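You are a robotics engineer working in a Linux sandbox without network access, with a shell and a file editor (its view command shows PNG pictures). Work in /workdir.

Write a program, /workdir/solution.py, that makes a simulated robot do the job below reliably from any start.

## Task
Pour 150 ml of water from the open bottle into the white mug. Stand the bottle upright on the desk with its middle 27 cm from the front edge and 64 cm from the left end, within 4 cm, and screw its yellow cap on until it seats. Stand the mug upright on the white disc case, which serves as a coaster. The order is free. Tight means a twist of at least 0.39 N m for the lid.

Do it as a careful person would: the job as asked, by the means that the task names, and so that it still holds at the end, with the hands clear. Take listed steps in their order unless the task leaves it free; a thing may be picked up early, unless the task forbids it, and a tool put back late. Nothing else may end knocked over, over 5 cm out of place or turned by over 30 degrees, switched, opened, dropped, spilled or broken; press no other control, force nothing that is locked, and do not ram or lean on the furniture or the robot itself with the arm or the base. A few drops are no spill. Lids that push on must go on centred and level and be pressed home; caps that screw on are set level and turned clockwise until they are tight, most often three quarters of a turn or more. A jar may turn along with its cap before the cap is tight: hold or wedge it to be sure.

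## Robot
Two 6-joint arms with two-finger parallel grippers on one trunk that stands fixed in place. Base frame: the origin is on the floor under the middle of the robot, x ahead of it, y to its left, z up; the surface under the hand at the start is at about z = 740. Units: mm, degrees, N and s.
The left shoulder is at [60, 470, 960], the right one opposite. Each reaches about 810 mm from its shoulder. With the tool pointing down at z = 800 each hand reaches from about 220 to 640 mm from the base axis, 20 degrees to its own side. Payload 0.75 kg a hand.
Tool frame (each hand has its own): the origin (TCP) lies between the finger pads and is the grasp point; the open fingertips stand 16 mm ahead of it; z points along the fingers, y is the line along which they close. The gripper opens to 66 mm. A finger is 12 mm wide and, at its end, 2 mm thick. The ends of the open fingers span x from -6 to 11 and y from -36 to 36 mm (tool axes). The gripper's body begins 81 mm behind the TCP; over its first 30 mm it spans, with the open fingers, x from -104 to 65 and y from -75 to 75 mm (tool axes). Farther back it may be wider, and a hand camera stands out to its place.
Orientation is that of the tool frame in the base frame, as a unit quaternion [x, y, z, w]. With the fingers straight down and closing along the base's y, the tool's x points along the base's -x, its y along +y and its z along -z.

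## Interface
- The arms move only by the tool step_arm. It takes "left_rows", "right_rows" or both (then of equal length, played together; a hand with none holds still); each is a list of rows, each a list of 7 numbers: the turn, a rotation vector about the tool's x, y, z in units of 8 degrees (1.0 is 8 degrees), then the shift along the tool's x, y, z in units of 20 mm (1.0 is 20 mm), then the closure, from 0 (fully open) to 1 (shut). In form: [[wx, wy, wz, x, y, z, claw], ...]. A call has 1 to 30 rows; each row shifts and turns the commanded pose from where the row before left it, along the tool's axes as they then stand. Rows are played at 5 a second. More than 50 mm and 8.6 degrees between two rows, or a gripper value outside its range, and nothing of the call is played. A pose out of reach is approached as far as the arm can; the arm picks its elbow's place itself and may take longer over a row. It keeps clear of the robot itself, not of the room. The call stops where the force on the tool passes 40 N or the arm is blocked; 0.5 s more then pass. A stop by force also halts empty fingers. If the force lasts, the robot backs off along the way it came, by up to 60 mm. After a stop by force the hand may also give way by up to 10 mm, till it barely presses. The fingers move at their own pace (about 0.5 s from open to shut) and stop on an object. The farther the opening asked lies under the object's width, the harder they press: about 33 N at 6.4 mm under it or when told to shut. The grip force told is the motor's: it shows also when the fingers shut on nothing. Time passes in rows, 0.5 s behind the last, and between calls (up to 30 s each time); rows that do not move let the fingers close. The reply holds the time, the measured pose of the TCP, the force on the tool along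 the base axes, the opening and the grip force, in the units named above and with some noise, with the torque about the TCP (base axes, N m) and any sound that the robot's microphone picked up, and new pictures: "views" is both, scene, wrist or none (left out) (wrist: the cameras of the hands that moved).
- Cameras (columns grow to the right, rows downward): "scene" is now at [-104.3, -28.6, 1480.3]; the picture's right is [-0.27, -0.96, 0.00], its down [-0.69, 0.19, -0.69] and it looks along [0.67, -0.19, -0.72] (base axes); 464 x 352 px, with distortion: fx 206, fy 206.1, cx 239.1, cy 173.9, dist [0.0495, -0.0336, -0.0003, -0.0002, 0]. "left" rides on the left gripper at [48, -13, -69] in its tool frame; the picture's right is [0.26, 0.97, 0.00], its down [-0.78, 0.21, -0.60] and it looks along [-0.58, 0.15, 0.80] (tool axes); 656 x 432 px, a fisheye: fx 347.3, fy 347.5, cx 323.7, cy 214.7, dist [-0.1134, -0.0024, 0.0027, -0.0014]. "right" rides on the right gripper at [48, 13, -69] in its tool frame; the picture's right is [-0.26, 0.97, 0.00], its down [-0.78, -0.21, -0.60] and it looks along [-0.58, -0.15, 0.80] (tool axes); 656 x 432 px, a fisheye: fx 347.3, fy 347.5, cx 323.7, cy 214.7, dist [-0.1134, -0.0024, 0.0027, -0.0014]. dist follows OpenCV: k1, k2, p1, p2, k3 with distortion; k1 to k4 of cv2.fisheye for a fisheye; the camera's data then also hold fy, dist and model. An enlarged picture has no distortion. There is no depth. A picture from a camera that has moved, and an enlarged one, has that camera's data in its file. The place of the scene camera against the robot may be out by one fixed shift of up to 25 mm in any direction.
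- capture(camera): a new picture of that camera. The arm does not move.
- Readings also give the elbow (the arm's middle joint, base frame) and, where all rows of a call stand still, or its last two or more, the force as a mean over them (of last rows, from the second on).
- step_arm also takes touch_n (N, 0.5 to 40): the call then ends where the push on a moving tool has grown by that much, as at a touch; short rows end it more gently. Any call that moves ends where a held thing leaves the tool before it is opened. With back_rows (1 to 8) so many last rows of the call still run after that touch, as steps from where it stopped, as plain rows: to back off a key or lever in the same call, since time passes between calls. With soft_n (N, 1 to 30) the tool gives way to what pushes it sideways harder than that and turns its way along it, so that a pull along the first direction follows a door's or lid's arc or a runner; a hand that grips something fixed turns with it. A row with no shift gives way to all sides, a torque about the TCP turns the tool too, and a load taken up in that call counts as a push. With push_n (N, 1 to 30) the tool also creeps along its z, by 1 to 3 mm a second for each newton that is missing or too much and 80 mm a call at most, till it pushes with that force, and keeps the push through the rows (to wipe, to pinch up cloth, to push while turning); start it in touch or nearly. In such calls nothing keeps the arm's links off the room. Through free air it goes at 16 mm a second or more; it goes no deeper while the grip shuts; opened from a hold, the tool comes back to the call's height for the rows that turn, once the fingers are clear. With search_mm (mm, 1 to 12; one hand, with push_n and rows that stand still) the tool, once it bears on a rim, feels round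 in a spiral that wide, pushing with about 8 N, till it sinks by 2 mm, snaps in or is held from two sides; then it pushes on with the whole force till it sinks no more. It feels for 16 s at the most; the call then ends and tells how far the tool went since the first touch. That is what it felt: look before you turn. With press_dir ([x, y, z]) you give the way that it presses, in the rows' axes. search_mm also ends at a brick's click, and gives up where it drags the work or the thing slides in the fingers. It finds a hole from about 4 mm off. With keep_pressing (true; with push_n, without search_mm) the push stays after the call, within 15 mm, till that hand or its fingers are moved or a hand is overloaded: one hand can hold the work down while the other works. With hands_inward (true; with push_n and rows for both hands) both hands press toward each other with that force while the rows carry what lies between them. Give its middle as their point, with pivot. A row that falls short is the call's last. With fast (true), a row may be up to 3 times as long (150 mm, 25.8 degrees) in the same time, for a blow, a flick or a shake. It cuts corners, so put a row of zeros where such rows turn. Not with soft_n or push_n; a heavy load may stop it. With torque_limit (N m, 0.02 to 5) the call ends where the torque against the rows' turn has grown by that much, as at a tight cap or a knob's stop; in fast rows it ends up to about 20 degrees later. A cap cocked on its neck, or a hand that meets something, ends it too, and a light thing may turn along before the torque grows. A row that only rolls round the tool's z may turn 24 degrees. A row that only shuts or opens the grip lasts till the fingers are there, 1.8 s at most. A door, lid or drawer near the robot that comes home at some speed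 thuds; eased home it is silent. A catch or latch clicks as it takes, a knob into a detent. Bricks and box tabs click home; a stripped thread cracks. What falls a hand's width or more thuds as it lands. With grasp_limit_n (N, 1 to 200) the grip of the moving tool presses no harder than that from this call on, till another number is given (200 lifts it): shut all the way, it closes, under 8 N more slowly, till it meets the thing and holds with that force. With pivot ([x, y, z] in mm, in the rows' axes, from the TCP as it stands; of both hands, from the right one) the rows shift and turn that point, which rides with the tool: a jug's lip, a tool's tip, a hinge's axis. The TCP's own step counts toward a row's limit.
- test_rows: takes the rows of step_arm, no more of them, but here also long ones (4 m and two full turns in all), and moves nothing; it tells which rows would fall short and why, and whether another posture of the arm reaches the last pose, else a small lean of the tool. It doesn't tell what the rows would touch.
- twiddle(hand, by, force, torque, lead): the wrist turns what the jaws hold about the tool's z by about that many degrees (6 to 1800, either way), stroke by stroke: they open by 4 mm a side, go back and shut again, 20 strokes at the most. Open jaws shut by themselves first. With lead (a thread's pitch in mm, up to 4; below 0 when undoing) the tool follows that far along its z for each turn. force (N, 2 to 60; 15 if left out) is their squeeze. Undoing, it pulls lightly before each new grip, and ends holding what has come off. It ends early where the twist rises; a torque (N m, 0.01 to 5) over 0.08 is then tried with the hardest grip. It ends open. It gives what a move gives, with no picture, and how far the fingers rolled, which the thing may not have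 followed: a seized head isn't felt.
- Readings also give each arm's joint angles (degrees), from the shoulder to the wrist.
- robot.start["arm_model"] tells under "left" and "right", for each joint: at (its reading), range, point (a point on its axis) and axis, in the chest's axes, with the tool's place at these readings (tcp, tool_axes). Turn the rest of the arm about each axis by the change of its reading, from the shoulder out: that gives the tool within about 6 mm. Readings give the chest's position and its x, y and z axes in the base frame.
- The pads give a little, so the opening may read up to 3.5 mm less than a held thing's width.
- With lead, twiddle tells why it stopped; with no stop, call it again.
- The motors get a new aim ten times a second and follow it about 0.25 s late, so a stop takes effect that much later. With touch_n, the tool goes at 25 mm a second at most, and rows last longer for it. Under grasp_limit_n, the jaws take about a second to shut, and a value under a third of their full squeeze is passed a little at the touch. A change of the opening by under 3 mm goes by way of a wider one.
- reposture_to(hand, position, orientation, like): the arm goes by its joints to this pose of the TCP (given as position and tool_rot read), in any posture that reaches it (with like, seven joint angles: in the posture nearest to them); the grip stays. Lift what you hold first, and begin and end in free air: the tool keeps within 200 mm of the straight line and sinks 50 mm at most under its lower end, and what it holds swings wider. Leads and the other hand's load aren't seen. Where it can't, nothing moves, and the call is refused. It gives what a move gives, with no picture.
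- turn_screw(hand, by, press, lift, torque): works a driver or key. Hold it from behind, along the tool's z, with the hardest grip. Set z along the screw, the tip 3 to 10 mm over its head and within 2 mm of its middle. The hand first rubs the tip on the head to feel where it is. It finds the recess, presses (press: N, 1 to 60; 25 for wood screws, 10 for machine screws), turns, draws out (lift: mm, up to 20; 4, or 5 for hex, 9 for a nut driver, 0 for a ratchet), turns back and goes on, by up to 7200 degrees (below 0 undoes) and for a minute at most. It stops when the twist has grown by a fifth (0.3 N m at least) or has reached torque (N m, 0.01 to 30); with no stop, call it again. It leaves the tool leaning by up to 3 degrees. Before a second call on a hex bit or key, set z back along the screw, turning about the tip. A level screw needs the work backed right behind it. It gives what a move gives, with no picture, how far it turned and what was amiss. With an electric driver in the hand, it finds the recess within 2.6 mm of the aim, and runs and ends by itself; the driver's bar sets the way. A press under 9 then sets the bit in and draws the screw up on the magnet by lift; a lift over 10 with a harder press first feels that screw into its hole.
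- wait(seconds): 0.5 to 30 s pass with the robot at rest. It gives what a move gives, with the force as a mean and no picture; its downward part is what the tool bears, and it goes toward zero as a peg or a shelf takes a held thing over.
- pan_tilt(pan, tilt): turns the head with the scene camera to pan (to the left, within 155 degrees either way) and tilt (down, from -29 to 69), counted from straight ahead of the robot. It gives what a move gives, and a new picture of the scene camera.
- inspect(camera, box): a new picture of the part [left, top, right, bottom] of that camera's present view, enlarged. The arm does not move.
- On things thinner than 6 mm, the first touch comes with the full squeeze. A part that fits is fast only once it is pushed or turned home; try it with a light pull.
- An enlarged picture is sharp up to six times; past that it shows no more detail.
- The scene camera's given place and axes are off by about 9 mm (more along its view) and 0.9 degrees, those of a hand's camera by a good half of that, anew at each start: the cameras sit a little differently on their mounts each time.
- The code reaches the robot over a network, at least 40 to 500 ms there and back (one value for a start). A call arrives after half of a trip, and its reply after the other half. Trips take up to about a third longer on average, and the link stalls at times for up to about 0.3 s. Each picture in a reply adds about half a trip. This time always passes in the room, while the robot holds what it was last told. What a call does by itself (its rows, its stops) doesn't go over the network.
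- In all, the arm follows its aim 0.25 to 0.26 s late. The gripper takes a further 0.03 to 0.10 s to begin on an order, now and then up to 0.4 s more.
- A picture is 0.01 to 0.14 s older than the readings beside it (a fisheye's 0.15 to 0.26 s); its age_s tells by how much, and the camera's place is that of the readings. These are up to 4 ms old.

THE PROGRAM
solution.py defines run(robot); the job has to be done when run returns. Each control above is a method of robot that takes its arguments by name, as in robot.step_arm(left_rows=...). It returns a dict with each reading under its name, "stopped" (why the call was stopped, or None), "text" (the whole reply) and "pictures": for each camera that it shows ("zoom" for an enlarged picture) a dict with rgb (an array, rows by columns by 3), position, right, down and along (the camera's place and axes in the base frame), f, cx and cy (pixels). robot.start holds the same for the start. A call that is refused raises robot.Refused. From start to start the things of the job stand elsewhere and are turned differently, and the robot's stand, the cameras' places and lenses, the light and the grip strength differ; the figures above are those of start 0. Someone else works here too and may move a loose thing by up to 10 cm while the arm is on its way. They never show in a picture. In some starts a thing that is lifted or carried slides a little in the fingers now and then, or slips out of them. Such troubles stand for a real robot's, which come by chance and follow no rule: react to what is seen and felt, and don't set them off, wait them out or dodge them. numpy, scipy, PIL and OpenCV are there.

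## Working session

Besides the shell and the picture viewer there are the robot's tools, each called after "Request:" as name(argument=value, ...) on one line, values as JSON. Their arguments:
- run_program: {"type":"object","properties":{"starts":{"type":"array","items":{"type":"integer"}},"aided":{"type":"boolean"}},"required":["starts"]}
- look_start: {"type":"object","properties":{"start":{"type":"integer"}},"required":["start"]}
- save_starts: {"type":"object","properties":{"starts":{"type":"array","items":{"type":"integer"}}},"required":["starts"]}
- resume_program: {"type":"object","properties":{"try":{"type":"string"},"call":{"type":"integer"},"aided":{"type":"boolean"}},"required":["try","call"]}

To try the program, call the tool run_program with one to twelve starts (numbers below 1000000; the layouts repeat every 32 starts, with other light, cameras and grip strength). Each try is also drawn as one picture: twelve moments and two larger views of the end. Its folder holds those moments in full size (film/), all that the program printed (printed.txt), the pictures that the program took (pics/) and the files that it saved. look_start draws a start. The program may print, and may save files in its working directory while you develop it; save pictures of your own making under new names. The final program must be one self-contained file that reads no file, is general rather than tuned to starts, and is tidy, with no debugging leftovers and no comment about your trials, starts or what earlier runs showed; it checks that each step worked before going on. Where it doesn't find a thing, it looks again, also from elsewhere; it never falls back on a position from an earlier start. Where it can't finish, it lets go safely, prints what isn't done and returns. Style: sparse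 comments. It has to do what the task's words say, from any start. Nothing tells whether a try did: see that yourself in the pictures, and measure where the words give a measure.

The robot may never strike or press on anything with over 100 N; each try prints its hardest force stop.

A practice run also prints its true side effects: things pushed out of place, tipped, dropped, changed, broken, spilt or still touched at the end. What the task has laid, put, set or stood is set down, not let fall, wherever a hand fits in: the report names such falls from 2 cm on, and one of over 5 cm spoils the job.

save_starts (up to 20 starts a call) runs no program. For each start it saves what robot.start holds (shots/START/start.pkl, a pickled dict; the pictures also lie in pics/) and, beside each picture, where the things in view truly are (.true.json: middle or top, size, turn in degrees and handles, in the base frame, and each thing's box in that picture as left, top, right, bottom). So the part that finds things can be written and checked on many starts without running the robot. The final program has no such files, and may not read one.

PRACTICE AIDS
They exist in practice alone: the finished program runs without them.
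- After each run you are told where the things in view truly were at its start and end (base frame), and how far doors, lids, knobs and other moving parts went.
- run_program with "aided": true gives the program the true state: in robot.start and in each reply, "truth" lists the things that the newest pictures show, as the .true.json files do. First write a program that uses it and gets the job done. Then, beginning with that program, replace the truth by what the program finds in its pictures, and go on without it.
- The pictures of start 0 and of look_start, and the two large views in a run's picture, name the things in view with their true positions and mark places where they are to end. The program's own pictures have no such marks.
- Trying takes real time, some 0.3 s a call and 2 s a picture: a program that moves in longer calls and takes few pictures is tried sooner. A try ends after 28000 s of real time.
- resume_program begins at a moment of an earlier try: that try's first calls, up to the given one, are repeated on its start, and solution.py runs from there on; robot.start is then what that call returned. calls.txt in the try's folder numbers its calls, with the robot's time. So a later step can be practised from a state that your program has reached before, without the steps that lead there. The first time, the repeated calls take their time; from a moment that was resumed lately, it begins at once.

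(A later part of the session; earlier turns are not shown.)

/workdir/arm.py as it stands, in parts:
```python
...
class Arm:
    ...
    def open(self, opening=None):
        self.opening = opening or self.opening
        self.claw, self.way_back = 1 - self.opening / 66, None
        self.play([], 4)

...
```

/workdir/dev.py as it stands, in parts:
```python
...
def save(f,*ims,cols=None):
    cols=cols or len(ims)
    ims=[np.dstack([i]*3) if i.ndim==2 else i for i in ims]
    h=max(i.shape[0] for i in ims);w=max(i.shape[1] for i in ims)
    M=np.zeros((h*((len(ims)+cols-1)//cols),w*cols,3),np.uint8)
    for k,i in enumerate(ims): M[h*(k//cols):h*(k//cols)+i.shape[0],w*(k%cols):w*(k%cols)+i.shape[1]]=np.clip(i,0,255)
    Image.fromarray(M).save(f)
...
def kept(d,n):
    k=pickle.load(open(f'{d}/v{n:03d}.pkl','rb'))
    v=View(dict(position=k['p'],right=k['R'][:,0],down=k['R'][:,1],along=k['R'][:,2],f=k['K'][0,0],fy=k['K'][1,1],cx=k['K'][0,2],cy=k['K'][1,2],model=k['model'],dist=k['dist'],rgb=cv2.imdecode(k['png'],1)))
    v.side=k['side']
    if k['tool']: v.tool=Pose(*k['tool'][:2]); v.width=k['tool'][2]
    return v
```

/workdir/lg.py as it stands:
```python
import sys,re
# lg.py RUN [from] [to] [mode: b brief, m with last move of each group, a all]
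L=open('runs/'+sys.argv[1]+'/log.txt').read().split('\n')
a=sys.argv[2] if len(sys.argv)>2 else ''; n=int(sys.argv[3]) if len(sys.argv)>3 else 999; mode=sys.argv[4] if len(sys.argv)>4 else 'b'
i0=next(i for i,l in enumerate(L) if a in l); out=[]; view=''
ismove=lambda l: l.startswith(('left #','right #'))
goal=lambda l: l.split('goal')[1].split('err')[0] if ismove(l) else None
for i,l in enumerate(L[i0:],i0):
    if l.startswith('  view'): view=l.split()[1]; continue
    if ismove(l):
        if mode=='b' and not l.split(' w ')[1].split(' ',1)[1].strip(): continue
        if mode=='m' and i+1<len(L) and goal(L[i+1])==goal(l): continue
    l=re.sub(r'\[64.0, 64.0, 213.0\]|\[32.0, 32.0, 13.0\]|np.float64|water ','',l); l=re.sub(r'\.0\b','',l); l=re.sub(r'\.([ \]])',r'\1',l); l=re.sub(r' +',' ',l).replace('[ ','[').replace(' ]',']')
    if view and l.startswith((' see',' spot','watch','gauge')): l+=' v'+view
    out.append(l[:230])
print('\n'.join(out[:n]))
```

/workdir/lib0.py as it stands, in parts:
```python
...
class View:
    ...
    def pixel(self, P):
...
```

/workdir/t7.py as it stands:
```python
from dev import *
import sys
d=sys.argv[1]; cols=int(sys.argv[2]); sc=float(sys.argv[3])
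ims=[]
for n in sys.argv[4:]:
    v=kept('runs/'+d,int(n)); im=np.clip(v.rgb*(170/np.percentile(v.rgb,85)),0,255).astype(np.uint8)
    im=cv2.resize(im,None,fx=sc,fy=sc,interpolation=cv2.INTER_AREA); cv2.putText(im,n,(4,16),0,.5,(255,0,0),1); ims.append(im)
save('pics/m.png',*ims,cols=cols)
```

```bash
cd /workdir && grep -v '^  view' runs/017_start1/log.txt | cut -c1-200 | grep -v '^right #\|^left #' | tail -60; cat runs/017_start1/printed.txt
```

```text
desk 743.82 goal [ 454.5 -186.3  743.8] from cap [86.  74.1  0. ]
===== seat_mug
   spot disc case [430.5 206.8 745.4] 0.14
   spot disc case [434.5 174.8 741.7] 0.16
   spot disc case [605.2 -60.9 735.3] 0.52
   spot disc case [437.  154.5 739.2] 0.11
   spot disc case [426.1 186.7 741.6] 0.14
   spot bottle [ 464.2 -105.2  741.3] 0.64
   spot mug [455.3  -3.9 746.5] 0.87
   spot cap [ 386.8 -270.5  715.3] 0.86
place [ 454.5 -186.3  743.8] [0. 0. 0.]
   spot bottle [ 463.3 -105.   742.4] 0.63
   spot mug [455.9  -4.  746. ] 0.87
   see bottle [ 476.7 -110.6  742.7] [-2.4  1. ] 0.87 in tool [-108.2   -6.5   80.5]
   see bottle [ 475.5 -108.5  742.3] [-2.3  0.8] 0.82 in tool [-100.6    2.    43.8]
   see bottle [ 472.7 -105.9  742.6] [-1.9  0.3] 0.62 in tool [-67.1   1.2 -13.2]
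   see bottle [ 475.6 -103.3  743. ] [-2.6 -0.2] 0.54 in tool [-102.3   -0.1  -18.4]
   spot bottle [ 468.7 -106.2  738.6] 0.45
bias right [12.1  2.1 -0.8]
   TRUE water bottle [456.0, -94.0, 847.0] [64.0, 64.0, 213.0] -3.0 0 [740.0, 953.0]
   see bottle [ 471.3 -104.9  742.9] [-1.5 -0.4] 0.56 in tool [-101.3    0.   -22.2]
   see bottle [ 466.7 -189.8  745.8] [-0.5  1.9] 0.55 in tool [-100.6    0.1  -24.4]
   TRUE water bottle [454.0, -173.0, 853.0] [64.0, 64.0, 213.0] -30.0 2 [745.0, 960.0]
   TRUE water bottle [458.0, -168.0, 846.0] [64.0, 64.0, 213.0] -30.0 0 [740.0, 953.0]
   spot disc case [605.  -60.8 735.5] 0.81
   spot bottle [ 467.3 -178.3  740.9] 0.61
   spot mug [454.9  -3.9 746.9] 0.89
pinch None
MISSED the left hand has no way to the mug
   TRUE water bottle [458.0, -168.0, 846.0] [64.0, 64.0, 213.0] -30.0 0 [740.0, 953.0]
   TRUE mug [452.0, 26.0, 787.0] [116.0, 78.0, 95.0] 88.0 0 [740.0, 835.0] [[454.0, 79.0, 795.0]]
   TRUE lid [360.0, -250.0, 746.0] [32.0, 32.0, 13.0] -90.0 0 [740.0, 753.0]
===== seat_mug
   spot disc case [605.1 -60.8 735.4] 0.81
   spot bottle [ 467.5 -178.4  740.7] 0.62
   spot mug [455.   -3.9 746.8] 0.88
pinch None
   spot cap [ 386.1 -270.1  716.6] 0.76
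place [ 454.5 -186.3  743.8] [0. 0. 0.]
   spot bottle [ 467.2 -178.4  740.9] 0.61
   spot mug [456.2  -4.  745.7] 0.87
   see bottle [ 480.3 -182.1  743.1] [-2.8  0.7] 0.81 in tool [-102.3    3.6   72.6]
   see bottle [ 478.7 -181.4  742.5] [-2.7  0.7] 0.78 in tool [-100.7    1.9   43.4]
   see bottle [ 476.5 -179.   743. ] [-2.4  0.2] 0.63 in tool [-68.1   0.9 -12.7]
   see bottle [ 479.  -176.5  743. ] [-3.  -0.4] 0.49 in tool [-104.2   -0.4  -20. ]
   spot bottle [ 472.7 -180.3  738.1] 0.47
bias right [11.6  2.2 -0.8]
   TRUE water bottle [459.0, -168.0, 847.0] [64.0, 64.0, 213.0] -30.0 0 [740.0, 953.0]
   see bottle [ 473.3 -177.9  747.2] [-1.3 -0.5] 0.52 in tool [-103.5   -0.2  -22.1]
   see bottle [ 463.9 -193.1  742.4] [0.3 3.2] 0.5 in tool [-103.6   -0.1  -22.1]
   TRUE water bottle [453.0, -174.0, 849.0] [64.0, 64.0, 213.0] -60.0 3 [741.0, 957.0]
   TRUE water bottle [456.0, -170.0, 846.0] [64.0, 64.0, 213.0] -60.0 0 [740.0, 953.0]
   spot disc case [605.1 -60.8 735.4] 0.8
   spot bottle [ 465.2 -180.9  741.2] 0.59
   spot mug [455.1  -3.9 746.7] 0.89
pinch None
MISSED the left hand has no way to the mug
   TRUE water bottle [456.0, -170.0, 846.0] [64.0, 64.0, 213.0] -60.0 0 [740.0, 953.0]
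   TRUE mug [452.0, 26.0, 787.0] [116.0, 78.0, 95.0] 88.0 0 [740.0, 835.0] [[454.0, 79.0, 795.0]]
   TRUE lid [360.0, -250.0, 746.0] [32.0, 32.0, 13.0] -90.0 0 [740.0, 753.0]
seat_mug: the left hand has no way to the mug
seat_mug: the left hand has no way to the mug
Not done: standing the mug on the case; pouring the water; screwing the cap on; standing the bottle in its place
```

```bash
cd /workdir && python3 lg.py 017_start2 '===== pour' 140 m | grep -v 'TRUE mug' | cut -c1-210 | sed -n 28,100p
```

```text
right #105 t 178.6 goal [470.1 82.2 877.5] err [-1.2 -0.5 -19.4] [-0.9 0.5 0.1] F [10 13 -17] q [54 52 82 2 -36 58] w 58.8 
watch 0.58 ring off [0.3 -2.1 0] free [7.6 -1.5 -6.7] tilt 57.03 57.85 rim 0.63 [1.2 0.2 -1] level 38.33 0.07 v53
 TRUE bottle [467, 83, 862] 88 58 [769, 956]
right #108 t 182.1 goal [474.5 77.3 877.4] err [-1.3 2 -11.6] [0.1 0.1 0.3] F [10 15 -13] q [53 52 82 -2 -38 66] w 58.8 
watch 0.62 ring off [0.2 -1.3 0] free [7.6 -0.7 -6.8] tilt 63.45 64.2 rim 0.6 [0.8 -0 -1] level 31.84 0.06 v54
 TRUE bottle [471, 80, 869] 84 64 [784, 955]
right #112 t 187.3 goal [478.8 72.4 877.4] err [0.2 -0.1 -9.1] [-0.1 0.3 -0.1] F [11 14 -13] q [52 52 83 -3 -40 73] w 58.8 
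watch 0.56 ring off [0.5 -0.6 0] free [7.4 -0.2 -6.4] tilt 69.47 70.23 rim 0.63 [-0.6 -0.2 0.5] level 39.31 0.05 v55
 TRUE bottle [477, 73, 871] 76 70 [794, 948]
right #115 t 191.1 goal [478.8 72.4 877.3] err [-0.1 -0.2 -7.3] [-0.2 0.3 -0.1] F [7 10 -12] q [52 52 83 -4 -40 76] w 58.8 
watch 0.58 ring off [0.6 -0.6 0] free [7.3 -0.2 -6.2] tilt 71.46 72.28 rim 0.54 [0.4 -0.4 -0.4] level 42.7 0.06 v56
 TRUE bottle [477, 73, 873] 74 72 [799, 947]
right #118 t 194.8 goal [478.9 72.4 877.3] err [-0.2 -0.3 -4.3] [-0 0.2 -0] F [4 6 -10] q [52 52 83 -4 -41 78] w 58.8 
watch 0.58 ring off [0.1 -0.5 0] free [7.6 -0.1 -6.9] tilt 73.48 74.42 rim 0.54 [-1.5 0.3 1.4] level 45.29 0.08 v57
 TRUE bottle [477, 73, 876] 71 74 [805, 946]
right #121 t 198.5 goal [478.9 72.4 877.3] err [-0.2 0.2 -1.2] [0.3 0.1 0] F [5 8 -9] q [51 52 83 -5 -41 80] w 58.8 
watch 0.56 ring off [0.1 -0.4 0] free [7.1 0.1 -6.4] tilt 75.63 76.72 rim 0.5 [0.2 0.2 -0.3] level 37.64 0.05 v58
 TRUE bottle [477, 73, 878] 68 76 [811, 946]
right #124 t 203.4 goal [478.9 72.4 877.3] err [0 0 0.1] [0.1 0 0.1] F [3 6 -8] q [51 52 83 -5 -42 81] w 58.8 
watch 0.57 ring off [0 -0.5 0] free [6.8 -0.1 -6.2] tilt 76.47 77.57 rim 0.51 [0.2 -0.1 -0.3] level 38.6 0.08 v59
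 TRUE bottle [477, 73, 880] 67 77 [814, 946]
right #127 t 208.5 goal [478.9 72.4 877.3] err [0.3 -0.2 2.1] [0.2 -0.3 0.1] F [5 6 -7] q [51 52 83 -5 -42 82] w 58.8 
watch 0.55 ring off [0.3 -0.5 0] free [6.7 -0.1 -5.8] tilt 77.33 78.44 rim 0.55 [1.7 -0.4 -1.7] level 51.05 0.07 v60
 TRUE bottle [478, 73, 881] 66 78 [817, 946]
right #130 t 213.3 goal [478.9 72.4 877.2] err [0.3 -0.4 3.9] [0.6 -0 0.1] F [2 4 -6] q [51 52 83 -5 -42 84] w 58.8 
watch 0.56 ring off [-0.1 -0.3 0] free [6.8 0.1 -6.3] tilt 78.8 79.86 rim 0.52 [-0.2 0 -0] level 39.14 0.03 v61
 TRUE bottle [478, 72, 883] 64 79 [821, 945]
right #133 t 218.3 goal [478.9 72.4 877.2] err [0.5 -0.2 4.7] [0.4 -0.3 0.1] F [-1 -2 -4] q [51 52 83 -5 -42 84] w 58.8 
watch 0.56 ring off [0.6 -0.5 0] free [7 -0.2 -5.9] tilt 79.38 80.2 rim 0.52 [-0.1 -0.1 0] level 32.28 0.09 v62
 TRUE bottle [478, 73, 884] 63 80 [823, 945]
right #136 t 223.3 goal [478.9 72.4 877.2] err [0.8 0.3 7.4] [0.7 -0.3 0.1] F [-2 -4 -2] q [51 52 83 -5 -43 85] w 58.8 
watch 0.57 ring off [-0.2 -0.4 0] free [6.8 -0 -6.3] tilt 80.63 81.53 rim 0.52 [0.3 0 -0.4] level 43.21 0.04 v63
 TRUE bottle [478, 73, 886] 61 81 [828, 945]
right #139 t 228.3 goal [478.9 72.4 877.2] err [1.1 0.5 9] [0.8 -0.5 0.1] F [-1 -1 -4] q [51 52 83 -5 -43 86] w 59.1 
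watch 0.58 ring off [-0 -0.4 0] free [6.8 -0.1 -6.2] tilt 81.59 82.45 rim 0.5 [1.3 -0.2 -1.5] level 76.31 0.03 v64
 TRUE bottle [478, 73, 888] 59 82 [831, 945]
right #142 t 233.3 goal [478.9 72.3 877.2] err [1.4 0.6 10.7] [0.9 -0.7 0] F [-2 -3 -2] q [51 52 83 -5 -44 87] w 59.1 
watch 0.58 ring off [0.1 -0.2 0] free [7.2 0.2 -6.4] tilt 82.59 83.47 rim 0.48 [0.4 -0.4 -0.4] level 75.19 0.05 v65
 TRUE bottle [479, 73, 890] 57 83 [835, 945]
right #145 t 238.3 goal [478.9 72.3 877.2] err [1.2 0.7 12.8] [1.3 -0.9 -0] F [-1 -1 -0] q [51 52 83 -5 -44 88] w 59.1 
watch 0.56 ring off [0.2 -0.3 0] free [6.9 0.1 -6.2] tilt 83.68 84.69 rim 0.53 [-1.8 0.1 1.8] level 74.51 0.04 v66
 TRUE bottle [479, 74, 892] 55 84 [839, 945]
right #148 t 243.3 goal [478.9 72.3 877.2] err [1.2 0.9 13.1] [1.3 -0.7 0] F [-2 -2 -1] q [51 52 82 -5 -44 89] w 59.1 
watch 0.56 ring off [0.2 -0.1 0] free [7 0.3 -6.3] tilt 84.83 85.74 rim 0.56 [-0.1 -0 -0.2] level 28.75 0.04 v67
 TRUE bottle [479, 74, 892] 53 85 [841, 943]
right #151 t 248.4 goal [478.9 72.3 877.1] err [1.5 1.1 14.7] [1.2 -0.9 -0] F [-2 -3 1] q [51 52 82 -5 -44 90] w 59.1 
watch 0.56 ring off [-0.6 0.1 0] free [6.7 0.5 -6.7] tilt 85.63 86.63 rim 0.56 [1.2 -0.1 -1.5] level 42.75 0.02 v68
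 TRUE bottle [479, 74, 893] 51 86 [844, 943]
right #154 t 253.5 goal [478.9 72.3 877.1] err [1.3 1.3 15] [1.3 -0.7 -0.1] F [-0 2 -1] q [51 52 82 -5 -45 91] w 59 
watch 0.56 ring off [0 -0.5 0] free [7.3 -0.1 -6.7] tilt 86.83 87.86 rim 0.58 [1.7 -0.6 -1.8] level 74.72 0.05 v69
 TRUE bottle [479, 74, 893] 49 87 [846, 941]
right #157 t 258.6 goal [478.9 72.3 877.1] err [1.7 1.2 16.9] [1.5 -0.9 -0.2] F [-4 -6 2] q [51 52 82 -5 -45 92] w 59 
watch 0.56 ring off [-0.5 0.3 0] free [5.2 0.6 -5.2] tilt 87.83 89.11 rim 0.52 [2 -0.4 -2.4] level 74.03 0.04 v70
 TRUE bottle [479, 74, 895] 47 88 [850, 940]
right #160 t 263.5 goal [478.9 72.3 877.1] err [1.9 1.5 17.7] [1.6 -0.8 -0.1] F [-2 -2 0] q [51 52 82 -5 -45 93] w 59 
watch 0.52 ring off [-0.5 -0.2 0] free [4.8 0.1 -4.8] tilt 89.02 90.28 rim 0.48 [1.3 -0.6 -1.3] level 82.21 0.04 v71
 TRUE bottle [479, 74, 896] 44 90 [852, 939]
right #163 t 268.6 goal [478.9 72.3 877.1] err [2 1.5 18.1] [1.6 -0.8 -0.1] F [-1 -2 -0] q [51 52 82 -5 -46 94] w 59 
watch 0.55 ring off [-0.2 0.2 0] free [5.1 0.5 -4.9] tilt 89.97 91.16 rim 0.47 [2 -0.6 -2.2] level 82.99 0.04 v72
 TRUE bottle [479, 74, 896] 43 91 [853, 939]
right #166 t 273.6 goal [479 72.3 877.1] err [1.9 1.4 19.7] [1.9 -1 -0.2] F [-3 -4 2] q [51 52 82 -5 -46 95] w 58.8 
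watch 0.51 ring off [0.1 0.4 0] free [5.3 0.7 -4.8] tilt 91.12 92.3 rim 0.45 [0.7 -0.3 -0.7] level 83.9 0.03 v73
 TRUE bottle [479, 74, 898] 40 92 [852, 943]
right #169 t 278.6 goal [479 72.3 877.1] err [2.1 1.5 20.5] [1.9 -0.8 -0] F [-4 -4 2] q [51 52 82 -5 -46 96] w 58.8 
right #170 t 281.5 goal [478.8 72.4 877.4] err [2.4 -0.6 -2.5] [0.7 0.1 -0.1] F [10 11 -13] q [51 52 82 -4 -40 74] w 58.8 
watch 0.56 ring off [0.4 -0.5 0] free [7.8 -0 -6.7] tilt 70 70.71 rim 0.67 [-0.5 0 0.2] level 81.86 0.95 v74
 TRUE bottle [479, 73, 878] 77 71 [802, 954]
right #173 t 289 goal [460.2 93.4 877.6] err [1.3 -2.8 -2.8] [0.6 0.5 -0.1] F [0 -1 -7] q [59 50 79 37 -30 -28] w 58.8 
 see bottle [460.6 88.8 774.8] [1 1.1] 0.45 in tool [-102.6 1.5 -19.8] v75
right #175 t 295.4 goal [355.6 -46.9 865.2] err [1.3 0 14.6] [1.2 -0.2 -0] F [4 6 -11] q [49 30 126 -19 -55 9] w 58.8 
 see bottle [354.7 -45.4 779.2] [0.6 -0.5] 0.49 in tool [-102.7 1.3 -20] v76
 TRUE bottle [351, -43, 886] 129 1 [779, 994]
right #182 t 308.2 goal [357.6 -46.8 855.1] err [1.1 1.2 -14.8] [1 -0.2 0.1] F [-6 -7 9] q [49 37 124 -17 -61 5] w 58.7 
```

```bash
cd /workdir && python3 t7.py 017_start2 4 0.62 58 61 63 65 67 70 73 74 && python3 -c "
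from PIL import Image; print(Image.open('/workdir/pics/m.png').size)"
```

```text
(1152, 438)
```

View /workdir/pics/m.png

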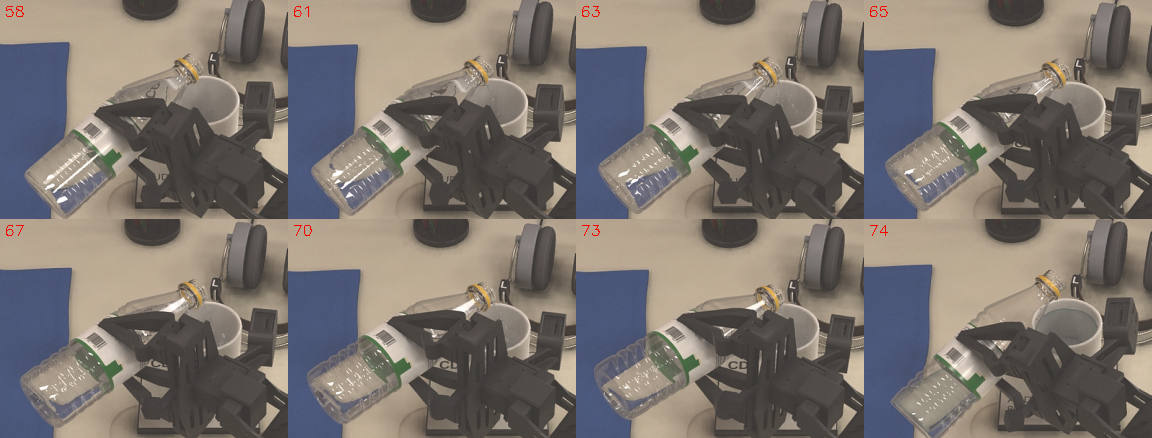

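```bash
cd /workdir && cat > t17.py <<'E'
from dev import *
ims=[]
for n in (55,63,67,70,73,74):
    v=kept('runs/017_start2',n); im=np.clip(v.rgb*(190/np.percentile(v.rgb,85)),0,255).astype(np.uint8)
    c=v.pixel(np.array([535,-2,845.])+0).astype(int); print(v.rgb.shape,c)
    x0,y0=max(c[0]-90,0),max(c[1]-90,0)
    im=cv2.resize(im[y0:y0+160,x0:x0+160],None,fx=2.5,fy=2.5,interpolation=cv2.INTER_CUBIC); cv2.putText(im,str(n),(4,16),0,.5,(255,0,0),1); ims.append(im)
save('pics/m.png',*ims,cols=3)
E
python3 t17.py; cat runs/017_start2/printed.txt; grep -n "wait\|step_arm" runs/011_start2/calls.txt | sed -n 30,70p | cut -c1-150
```

```text
(354, 464, 3) [355 161]
(354, 464, 3) [360 172]
(354, 464, 3) [362 176]
(354, 464, 3) [363 178]
(354, 464, 3) [364 179]
(354, 464, 3) [356 171]
close_bottle: the right hand's camera lost sight of the cap
close_bottle: the right hand's camera lost sight of the cap
Not done: screwing the cap on; standing the bottle in its place
37:37 77.9 s step_arm
41:41 82.1 s wait
42:42 85.3 s step_arm
43:43 86.9 s step_arm
44:44 88.4 s step_arm
45:45 90.0 s step_arm
46:46 91.6 s step_arm
47:47 93.3 s step_arm
49:49 96.0 s wait
50:50 100.5 s step_arm
52:52 103.7 s step_arm
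53:53 105.3 s step_arm
54:54 108.3 s step_arm
56:56 111.4 s step_arm
58:58 114.4 s step_arm
59:59 116.0 s step_arm
60:60 117.7 s step_arm
61:61 119.2 s step_arm
62:62 120.9 s step_arm
65:65 124.2 s wait
66:66 128.7 s step_arm
67:67 130.3 s step_arm
69:69 133.0 s wait
70:70 135.2 s step_arm
72:72 137.7 s wait
73:73 140.5 s step_arm
74:74 143.3 s step_arm
75:75 145.9 s step_arm
77:77 148.6 s wait
78:78 150.7 s step_arm
80:80 153.3 s step_arm
81:81 157.0 s step_arm
82:82 159.9 s step_arm
85:85 167.8 s step_arm
86:86 170.9 s step_arm
88:88 173.1 s step_arm
89:89 174.6 s step_arm
90:90 176.2 s step_arm
91:91 177.8 s step_arm
92:92 181.8 s wait
95:95 185.6 s step_arm
```

View /workdir/pics/m.png

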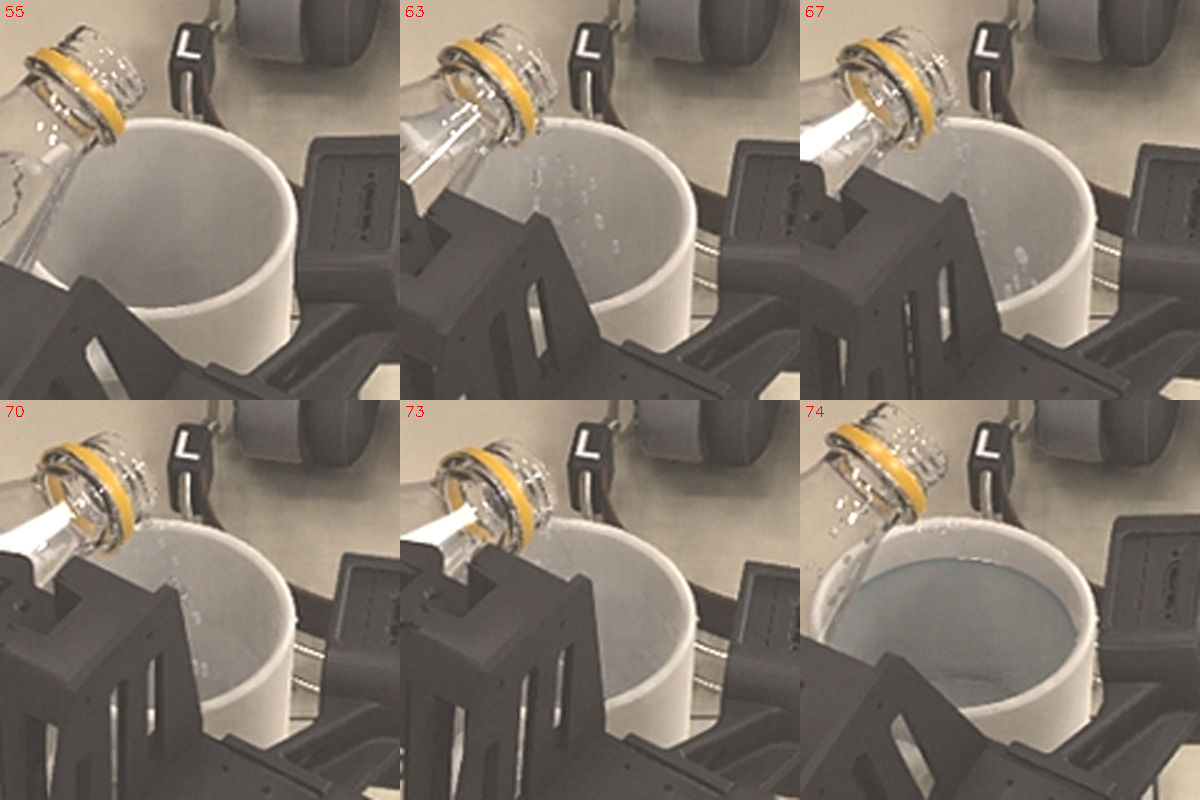

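```bash
cd /workdir && python3 lg.py 017_start2 '===== seat_mug' 60 m | cut -c1-190 | head -50; python3 lg.py 017_start2 '===== close_bottle' 42 m | cut -c1-190
```

```text
===== seat_mug
 spot disc case [543.4 29.7 724.5] 0.9 v17
 spot bottle [465.5 -114.3 731.5] 0.6 v19
 spot mug [377.3 83.3 736.1] 0.88 v20
pinch ((14.326731872517698), ((-50.531078420444764), (-42.88416326183821), -1, 30))
left #32 t 49.5 goal [400 470 1100] err [-0.1 0.4 -3.9] [-0.1 0.6 -0.2] F [-5 -0 -4] q [-0 -3 87 0 97 -0] w 44.1 
left #33 t 52.5 goal [324.3 149.1 1055] err [-4.3 4.9 -5] [1.2 0.8 0.2] F [-10 13 -5] q [51 7 83 -0 86 0] w 44.1 
 spot bottle [464.8 -113.8 732.4] 0.61 v21
left #35 t 56.1 goal [324.3 149.1 945] err [-1.7 0.2 -1] [0.4 0.2 -0.1] F [2 -2 6] q [51 11 98 -0 66 0] w 44.1 
 see mug [382.8 71.6 738.1] [1.3 -2.2] 0.49 in tool [-93.2 -4.1 117.9] v22
left #38 t 62 goal [360.9 41.3 880.1] err [-1.1 0.5 -3.1] [0.5 0.4 -0.1] F [-7 11 4] q [56 24 97 -5 32 9] w 44.1 
 see mug [385.3 64.5 738.2] [0.4 -1.8] 0.55 in tool [19.2 31.7 39.2] v23
left #41 t 68.2 goal [362 34.7 830.1] err [2.3 -2.2 1.1] [-0.2 -0.3 -0.3] F [2 -2 8] q [56 30 98 -9 24 13] w 5.5 
 TRUE mug [377, 61, 788] [116, 78, 95] 148 2 [739, 837] [[332, 90, 795]]
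 spot mug [368.7 80.5 747.2] 0.18 v24
 spot mug [514.2 56.2 728.9] 0.23 v26
 spot mug [381.8 76.6 740.1] 0.28 v27
 spot mug [503.4 55.1 725.6] 0.2 v28
 spot disc case [542.3 29.8 725.2] 0.55 v29
 spot disc case [542.6 -28.8 725.2] 0.37 v31
 spot disc case [545.7 -45.1 721.8] 0.33 v32
 spot disc case [535.2 -102.3 734.3] 0.35 v33
 spot disc case [544.6 -12.8 732.3] 0.21 v34
 spot disc case [415.9 -3.6 729.5] 0.13 v35
left #58 t 85.4 goal [362 34.7 860.1] err [0.7 -0.9 -5.4] [-0 -0.1 0.1] F [7 -9 -9] q [57 27 97 -8 28 12] w 5.4 
 TRUE mug [374, 60, 809] [116, 78, 95] 149 4 [758, 861] [[329, 88, 815]]
left #61 t 92.6 goal [522.5 -22.3 860.1] err [0 -2.6 3.3] [-1 -0.1 -0.1] F [9 -10 2] q [48 56 41 -3 54 6] w 5.4 
 TRUE mug [530, 4, 817] [116, 78, 95] 156 5 [764, 870] [[481, 26, 823]]
left #63 t 97.8 goal [522.5 -22.3 860.1] err [1 -4.2 -15.6] [-1.7 -1.1 -0.3] F [6 -8 7] q [48 57 44 -3 49 6] w 5.4 
left #64 t 100.6 goal [523.5 -26.5 844.5] err [-0.3 0.2 -2.1] [0 -0 -0.2] F [8 -10 1] q [48 57 44 -3 49 6] w 44.1 
left #65 t 104.8 goal [523.5 -26.5 924.5] err [-1.8 4.7 -38.4] [2.5 2 0.3] F [-3 2 -10] q [48 57 35 -3 61 5] w 44.1 
left #66 t 107.7 goal [482.6 17.4 1055] err [4 -0.3 -30.4] [1.9 1.6 0.5] F [11 -12 -2] q [48 38 44 -3 70 5] w 44.1 
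left #67 t 109.8 goal [400 470 1100] err [6.4 -0.3 -10.1] [0.2 1.3 0] F [17 0 6] q [0 -1 86 -0 97 0] w 44.1 
 TRUE mug [535, -2, 798] [116, 78, 95] 155 0 [750, 845] [[487, 20, 806]]
 spot mug [544.4 18.4 746.4] 0.87 v37
 spot disc case [544.8 28.8 724.6] 0.84 v38
===== pour
 spot bottle [465.3 -114.3 731.7] 0.6 v40
 spot mug [544.4 18.4 746.4] 0.87 v41
 spot cap [323.9 -178.1 703] 0.79 v42
place [343.3 -13.2 734.7] [-40 80 0]
right #77 t 123 goal [515.5 -406 1060] err [1.7 -0.8 -10.3] [-0.2 1.5 -0.1] F [8 -0 0] q [8 -3 136 0 -42 0] w 65.7 
right #78 t 125.6 goal [414.6 -202.2 1057.5] err [-1.8 -2 -5.2] [-0.7 0.5 -0.8] F [-11 -3 2] q [20 -1 135 -52 -56 35] w 65.7 
 spot bottle [465.1 -114 732.1] 0.62 v43
 spot mug [544.6 18.5 746.2] 0.85 v44
right #81 t 130.5 goal [417.2 -197.5 862.5] err [-3.2 -0.3 -2.4] [-0.2 0.7 -0.1] F [-7 -3 9] q [21 31 135 -43 -69 10] w 65.7 
 see bottle [475.5 -150.9 740] [-0.5 1] 0.8 in tool [-97.3 -27.2 57.1] v45
right #83 t 133.4 goal [446 -201.2 858.1] err [-3.7 0.3 -1.8] [-0.3 0.6 0.2] F [-9 -2 7] q [19 33 129 -47 -66 13] w 65.7 
 see bottle [475.6 -150.2 739.8] [-0.5 0.9] 0.78 in tool [-98.9 -3 44.9] v46
right #86 t 140.1 goal [474.2 -147 912.2] err [-0.2 -1.3 -3.7] [-0.2 0.7 -0.3] F [-9 -6 5] q [25 27 120 -46 -54 23] w 65.7 
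===== close_bottle
 spot bottle [350.2 -14.8 731.7] 0.51 v79
 spot mug [545 18.4 745.9] 0.86 v80
 spot cap on the bottle [353.8 -15.2 727.7] 0.43 v81
 spot cap [324.1 -178.3 702.7] 0.82 v83
left #196 t 333.4 goal [515.5 406 1060] err [1.6 0 -7.1] [0.2 1 0.1] F [-0 0 -2] q [8 -3 136 0 -42 -0] w 65.8 
left #197 t 336.7 goal [329.7 82.7 1057.5] err [1 2.5 -6.5] [1 0.7 0.4] F [-11 7 2] q [39 3 129 -52 -54 36] w 65.8 
 spot bottle [349.7 -14.3 732.4] 0.55 v84
 spot mug [544.7 18.4 746.1] 0.85 v85
left #200 t 341.8 goal [330.7 77.3 862.5] err [-2.2 2.7 -5.6] [0.9 0.9 0.1] F [-7 6 10] q [40 33 129 -43 -65 13] w 65.8 
 see bottle [344.3 -39.8 728.4] [1.4 -2.3] 0.54 in tool [-99.8 -5.7 112.2] v86
left #203 t 347.2 goal [336.2 13.9 848.3] err [-1.6 0.7 -3.4] [0.6 0.3 -0.1] F [-7 7 8] q [48 37 118 -38 -56 17] w 65.8 
 see bottle [347.4 -39.1 730.3] [1.2 -2.7] 0.47 in tool [-103 2.1 42.2] v87
left #205 t 352.6 goal [351.1 -47.8 902.5] err [0.6 0.2 -4.4] [0.2 0.2 -0.1] F [-9 13 5] q [52 35 105 -42 -43 27] w 65.8 
left #209 t 360.5 goal [350.4 -46.3 870.6] err [1.5 -0.3 -2.6] [0.1 0 0.2] F [2 -3 0] q [52 39 104 -38 -46 23] w 65.8 
 see bottle [350.5 -37.6 732.6] [1.1 -2.9] 0.55 in tool [-68.3 0.3 -15.1] v88
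left #214 t 370.5 goal [352.5 -43.2 834.9] err [-0 -0.4 0.9] [-0.3 -0.3 -0.2] F [-6 9 5] q [51 44 104 -37 -50 20] w 58.7 
 see bottle [353.5 -43.5 733] [0.7 -1.7] 0.44 in tool [-101 0.7 -17.2] v89
 spot bottle [355.1 -15.2 728.9] 0.47 v90
bias left [2.4 -27.7 -1.7]
 TRUE bottle [355, -42, 847] 129 0 [740, 953]
right #219 t 378.5 goal [400 -470 1100] err [0 0.4 -7.1] [0 1 0.1] F [-7 1 -7] q [0 -3 87 0 97 -0] w 47.9 
right #220 t 381.4 goal [319.9 -203.4 1040] err [-2.2 -5.1 -3.4] [-0.9 0.7 -0.6] F [-9 -9 -5] q [46 2 92 -0 87 0] w 47.9 
 spot cap [323.5 -178 704.1] 0.77 v91
right #222 t 386.2 goal [319.9 -203.4 833.7] err [0.3 -0 -0.2] [-0.1 0.2 -0.2] F [1 2 6] q [46 17 114 0 50 0] w 47.9 
 see cap [311.5 -197.5 727] [-0.1 0.2] 0.39 in tool [1.5 10.2 93.2] v92
MISSED the right hand's camera lost sight of the cap
 TRUE bottle [355, -43, 847] 129 0 [740, 953]
 TRUE mug [535, -2, 798] [116, 78, 95] 155 0 [750, 845] [[487, 20, 806]]
 TRUE lid [310, -200, 746] -90 0 [740, 753]
right #225 t 389.6 goal [319.9 -203.4 833.7] err [0.1 -0.6 -0.8] [-0.1 0.3 -0.2] F [-1 -1 6] q [46 17 114 0 50 0] w 47.9 
right #226 t 393.8 goal [319.9 -203.4 913.7] err [-3.7 -4.5 -16.8] [-1.7 1.8 -0.2] F [1 2 -9] q [46 11 109 0 63 -0] w 47.9 
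right #227 t 396.8 goal [319.9 -203.4 1055] err [1.2 0.3 -17.5] [-1.7 1.8 -0.2] F [2 3 -8] q [46 4 89 0 89 -0] w 47.9 
right #228 t 398.8 goal [400 -470 1100] err [3 1.3 -15.3] [-0.1 2.4 0.3] F [2 1 -7] q [0 -1 87 -0 97 0] w 47.9 
left #229 t 400.7 goal [352.5 -43.2 834.9] err [1.2 -1.2 0.8] [-0.4 -0.4 -0.2] F [-2 0 4] q [51 44 103 -37 -50 20] w 66.1 
left #230 t 404.8 goal [352.5 -43.2 914.9] err [1.9 -2.2 -18.2] [0.6 0.7 -0.4] F [7 -10 -11] q [51 35 104 -44 -43 29] w 66.1 
left #231 t 407.8 goal [352.5 -43.2 1055] err [4.2 -5.5 -23.6] [1.6 1.1 -0.1] F [-2 2 -10] q [51 23 103 -44 -43 35] w 66.1 
left #232 t 409.8 goal [515.5 406 1060] err [4 -3 -14.4] [0.1 1.7 -0.3] F [15 -1 -5] q [8 -2 136 -0 -43 0] w 66.1 
===== close_bottle
 spot bottle [351.7 -15.4 733.1] 0.55 v94
 spot mug [545.3 18.4 745.6] 0.84 v95
 spot cap on the bottle [357.8 -15.8 725.7] 0.44 v96
```

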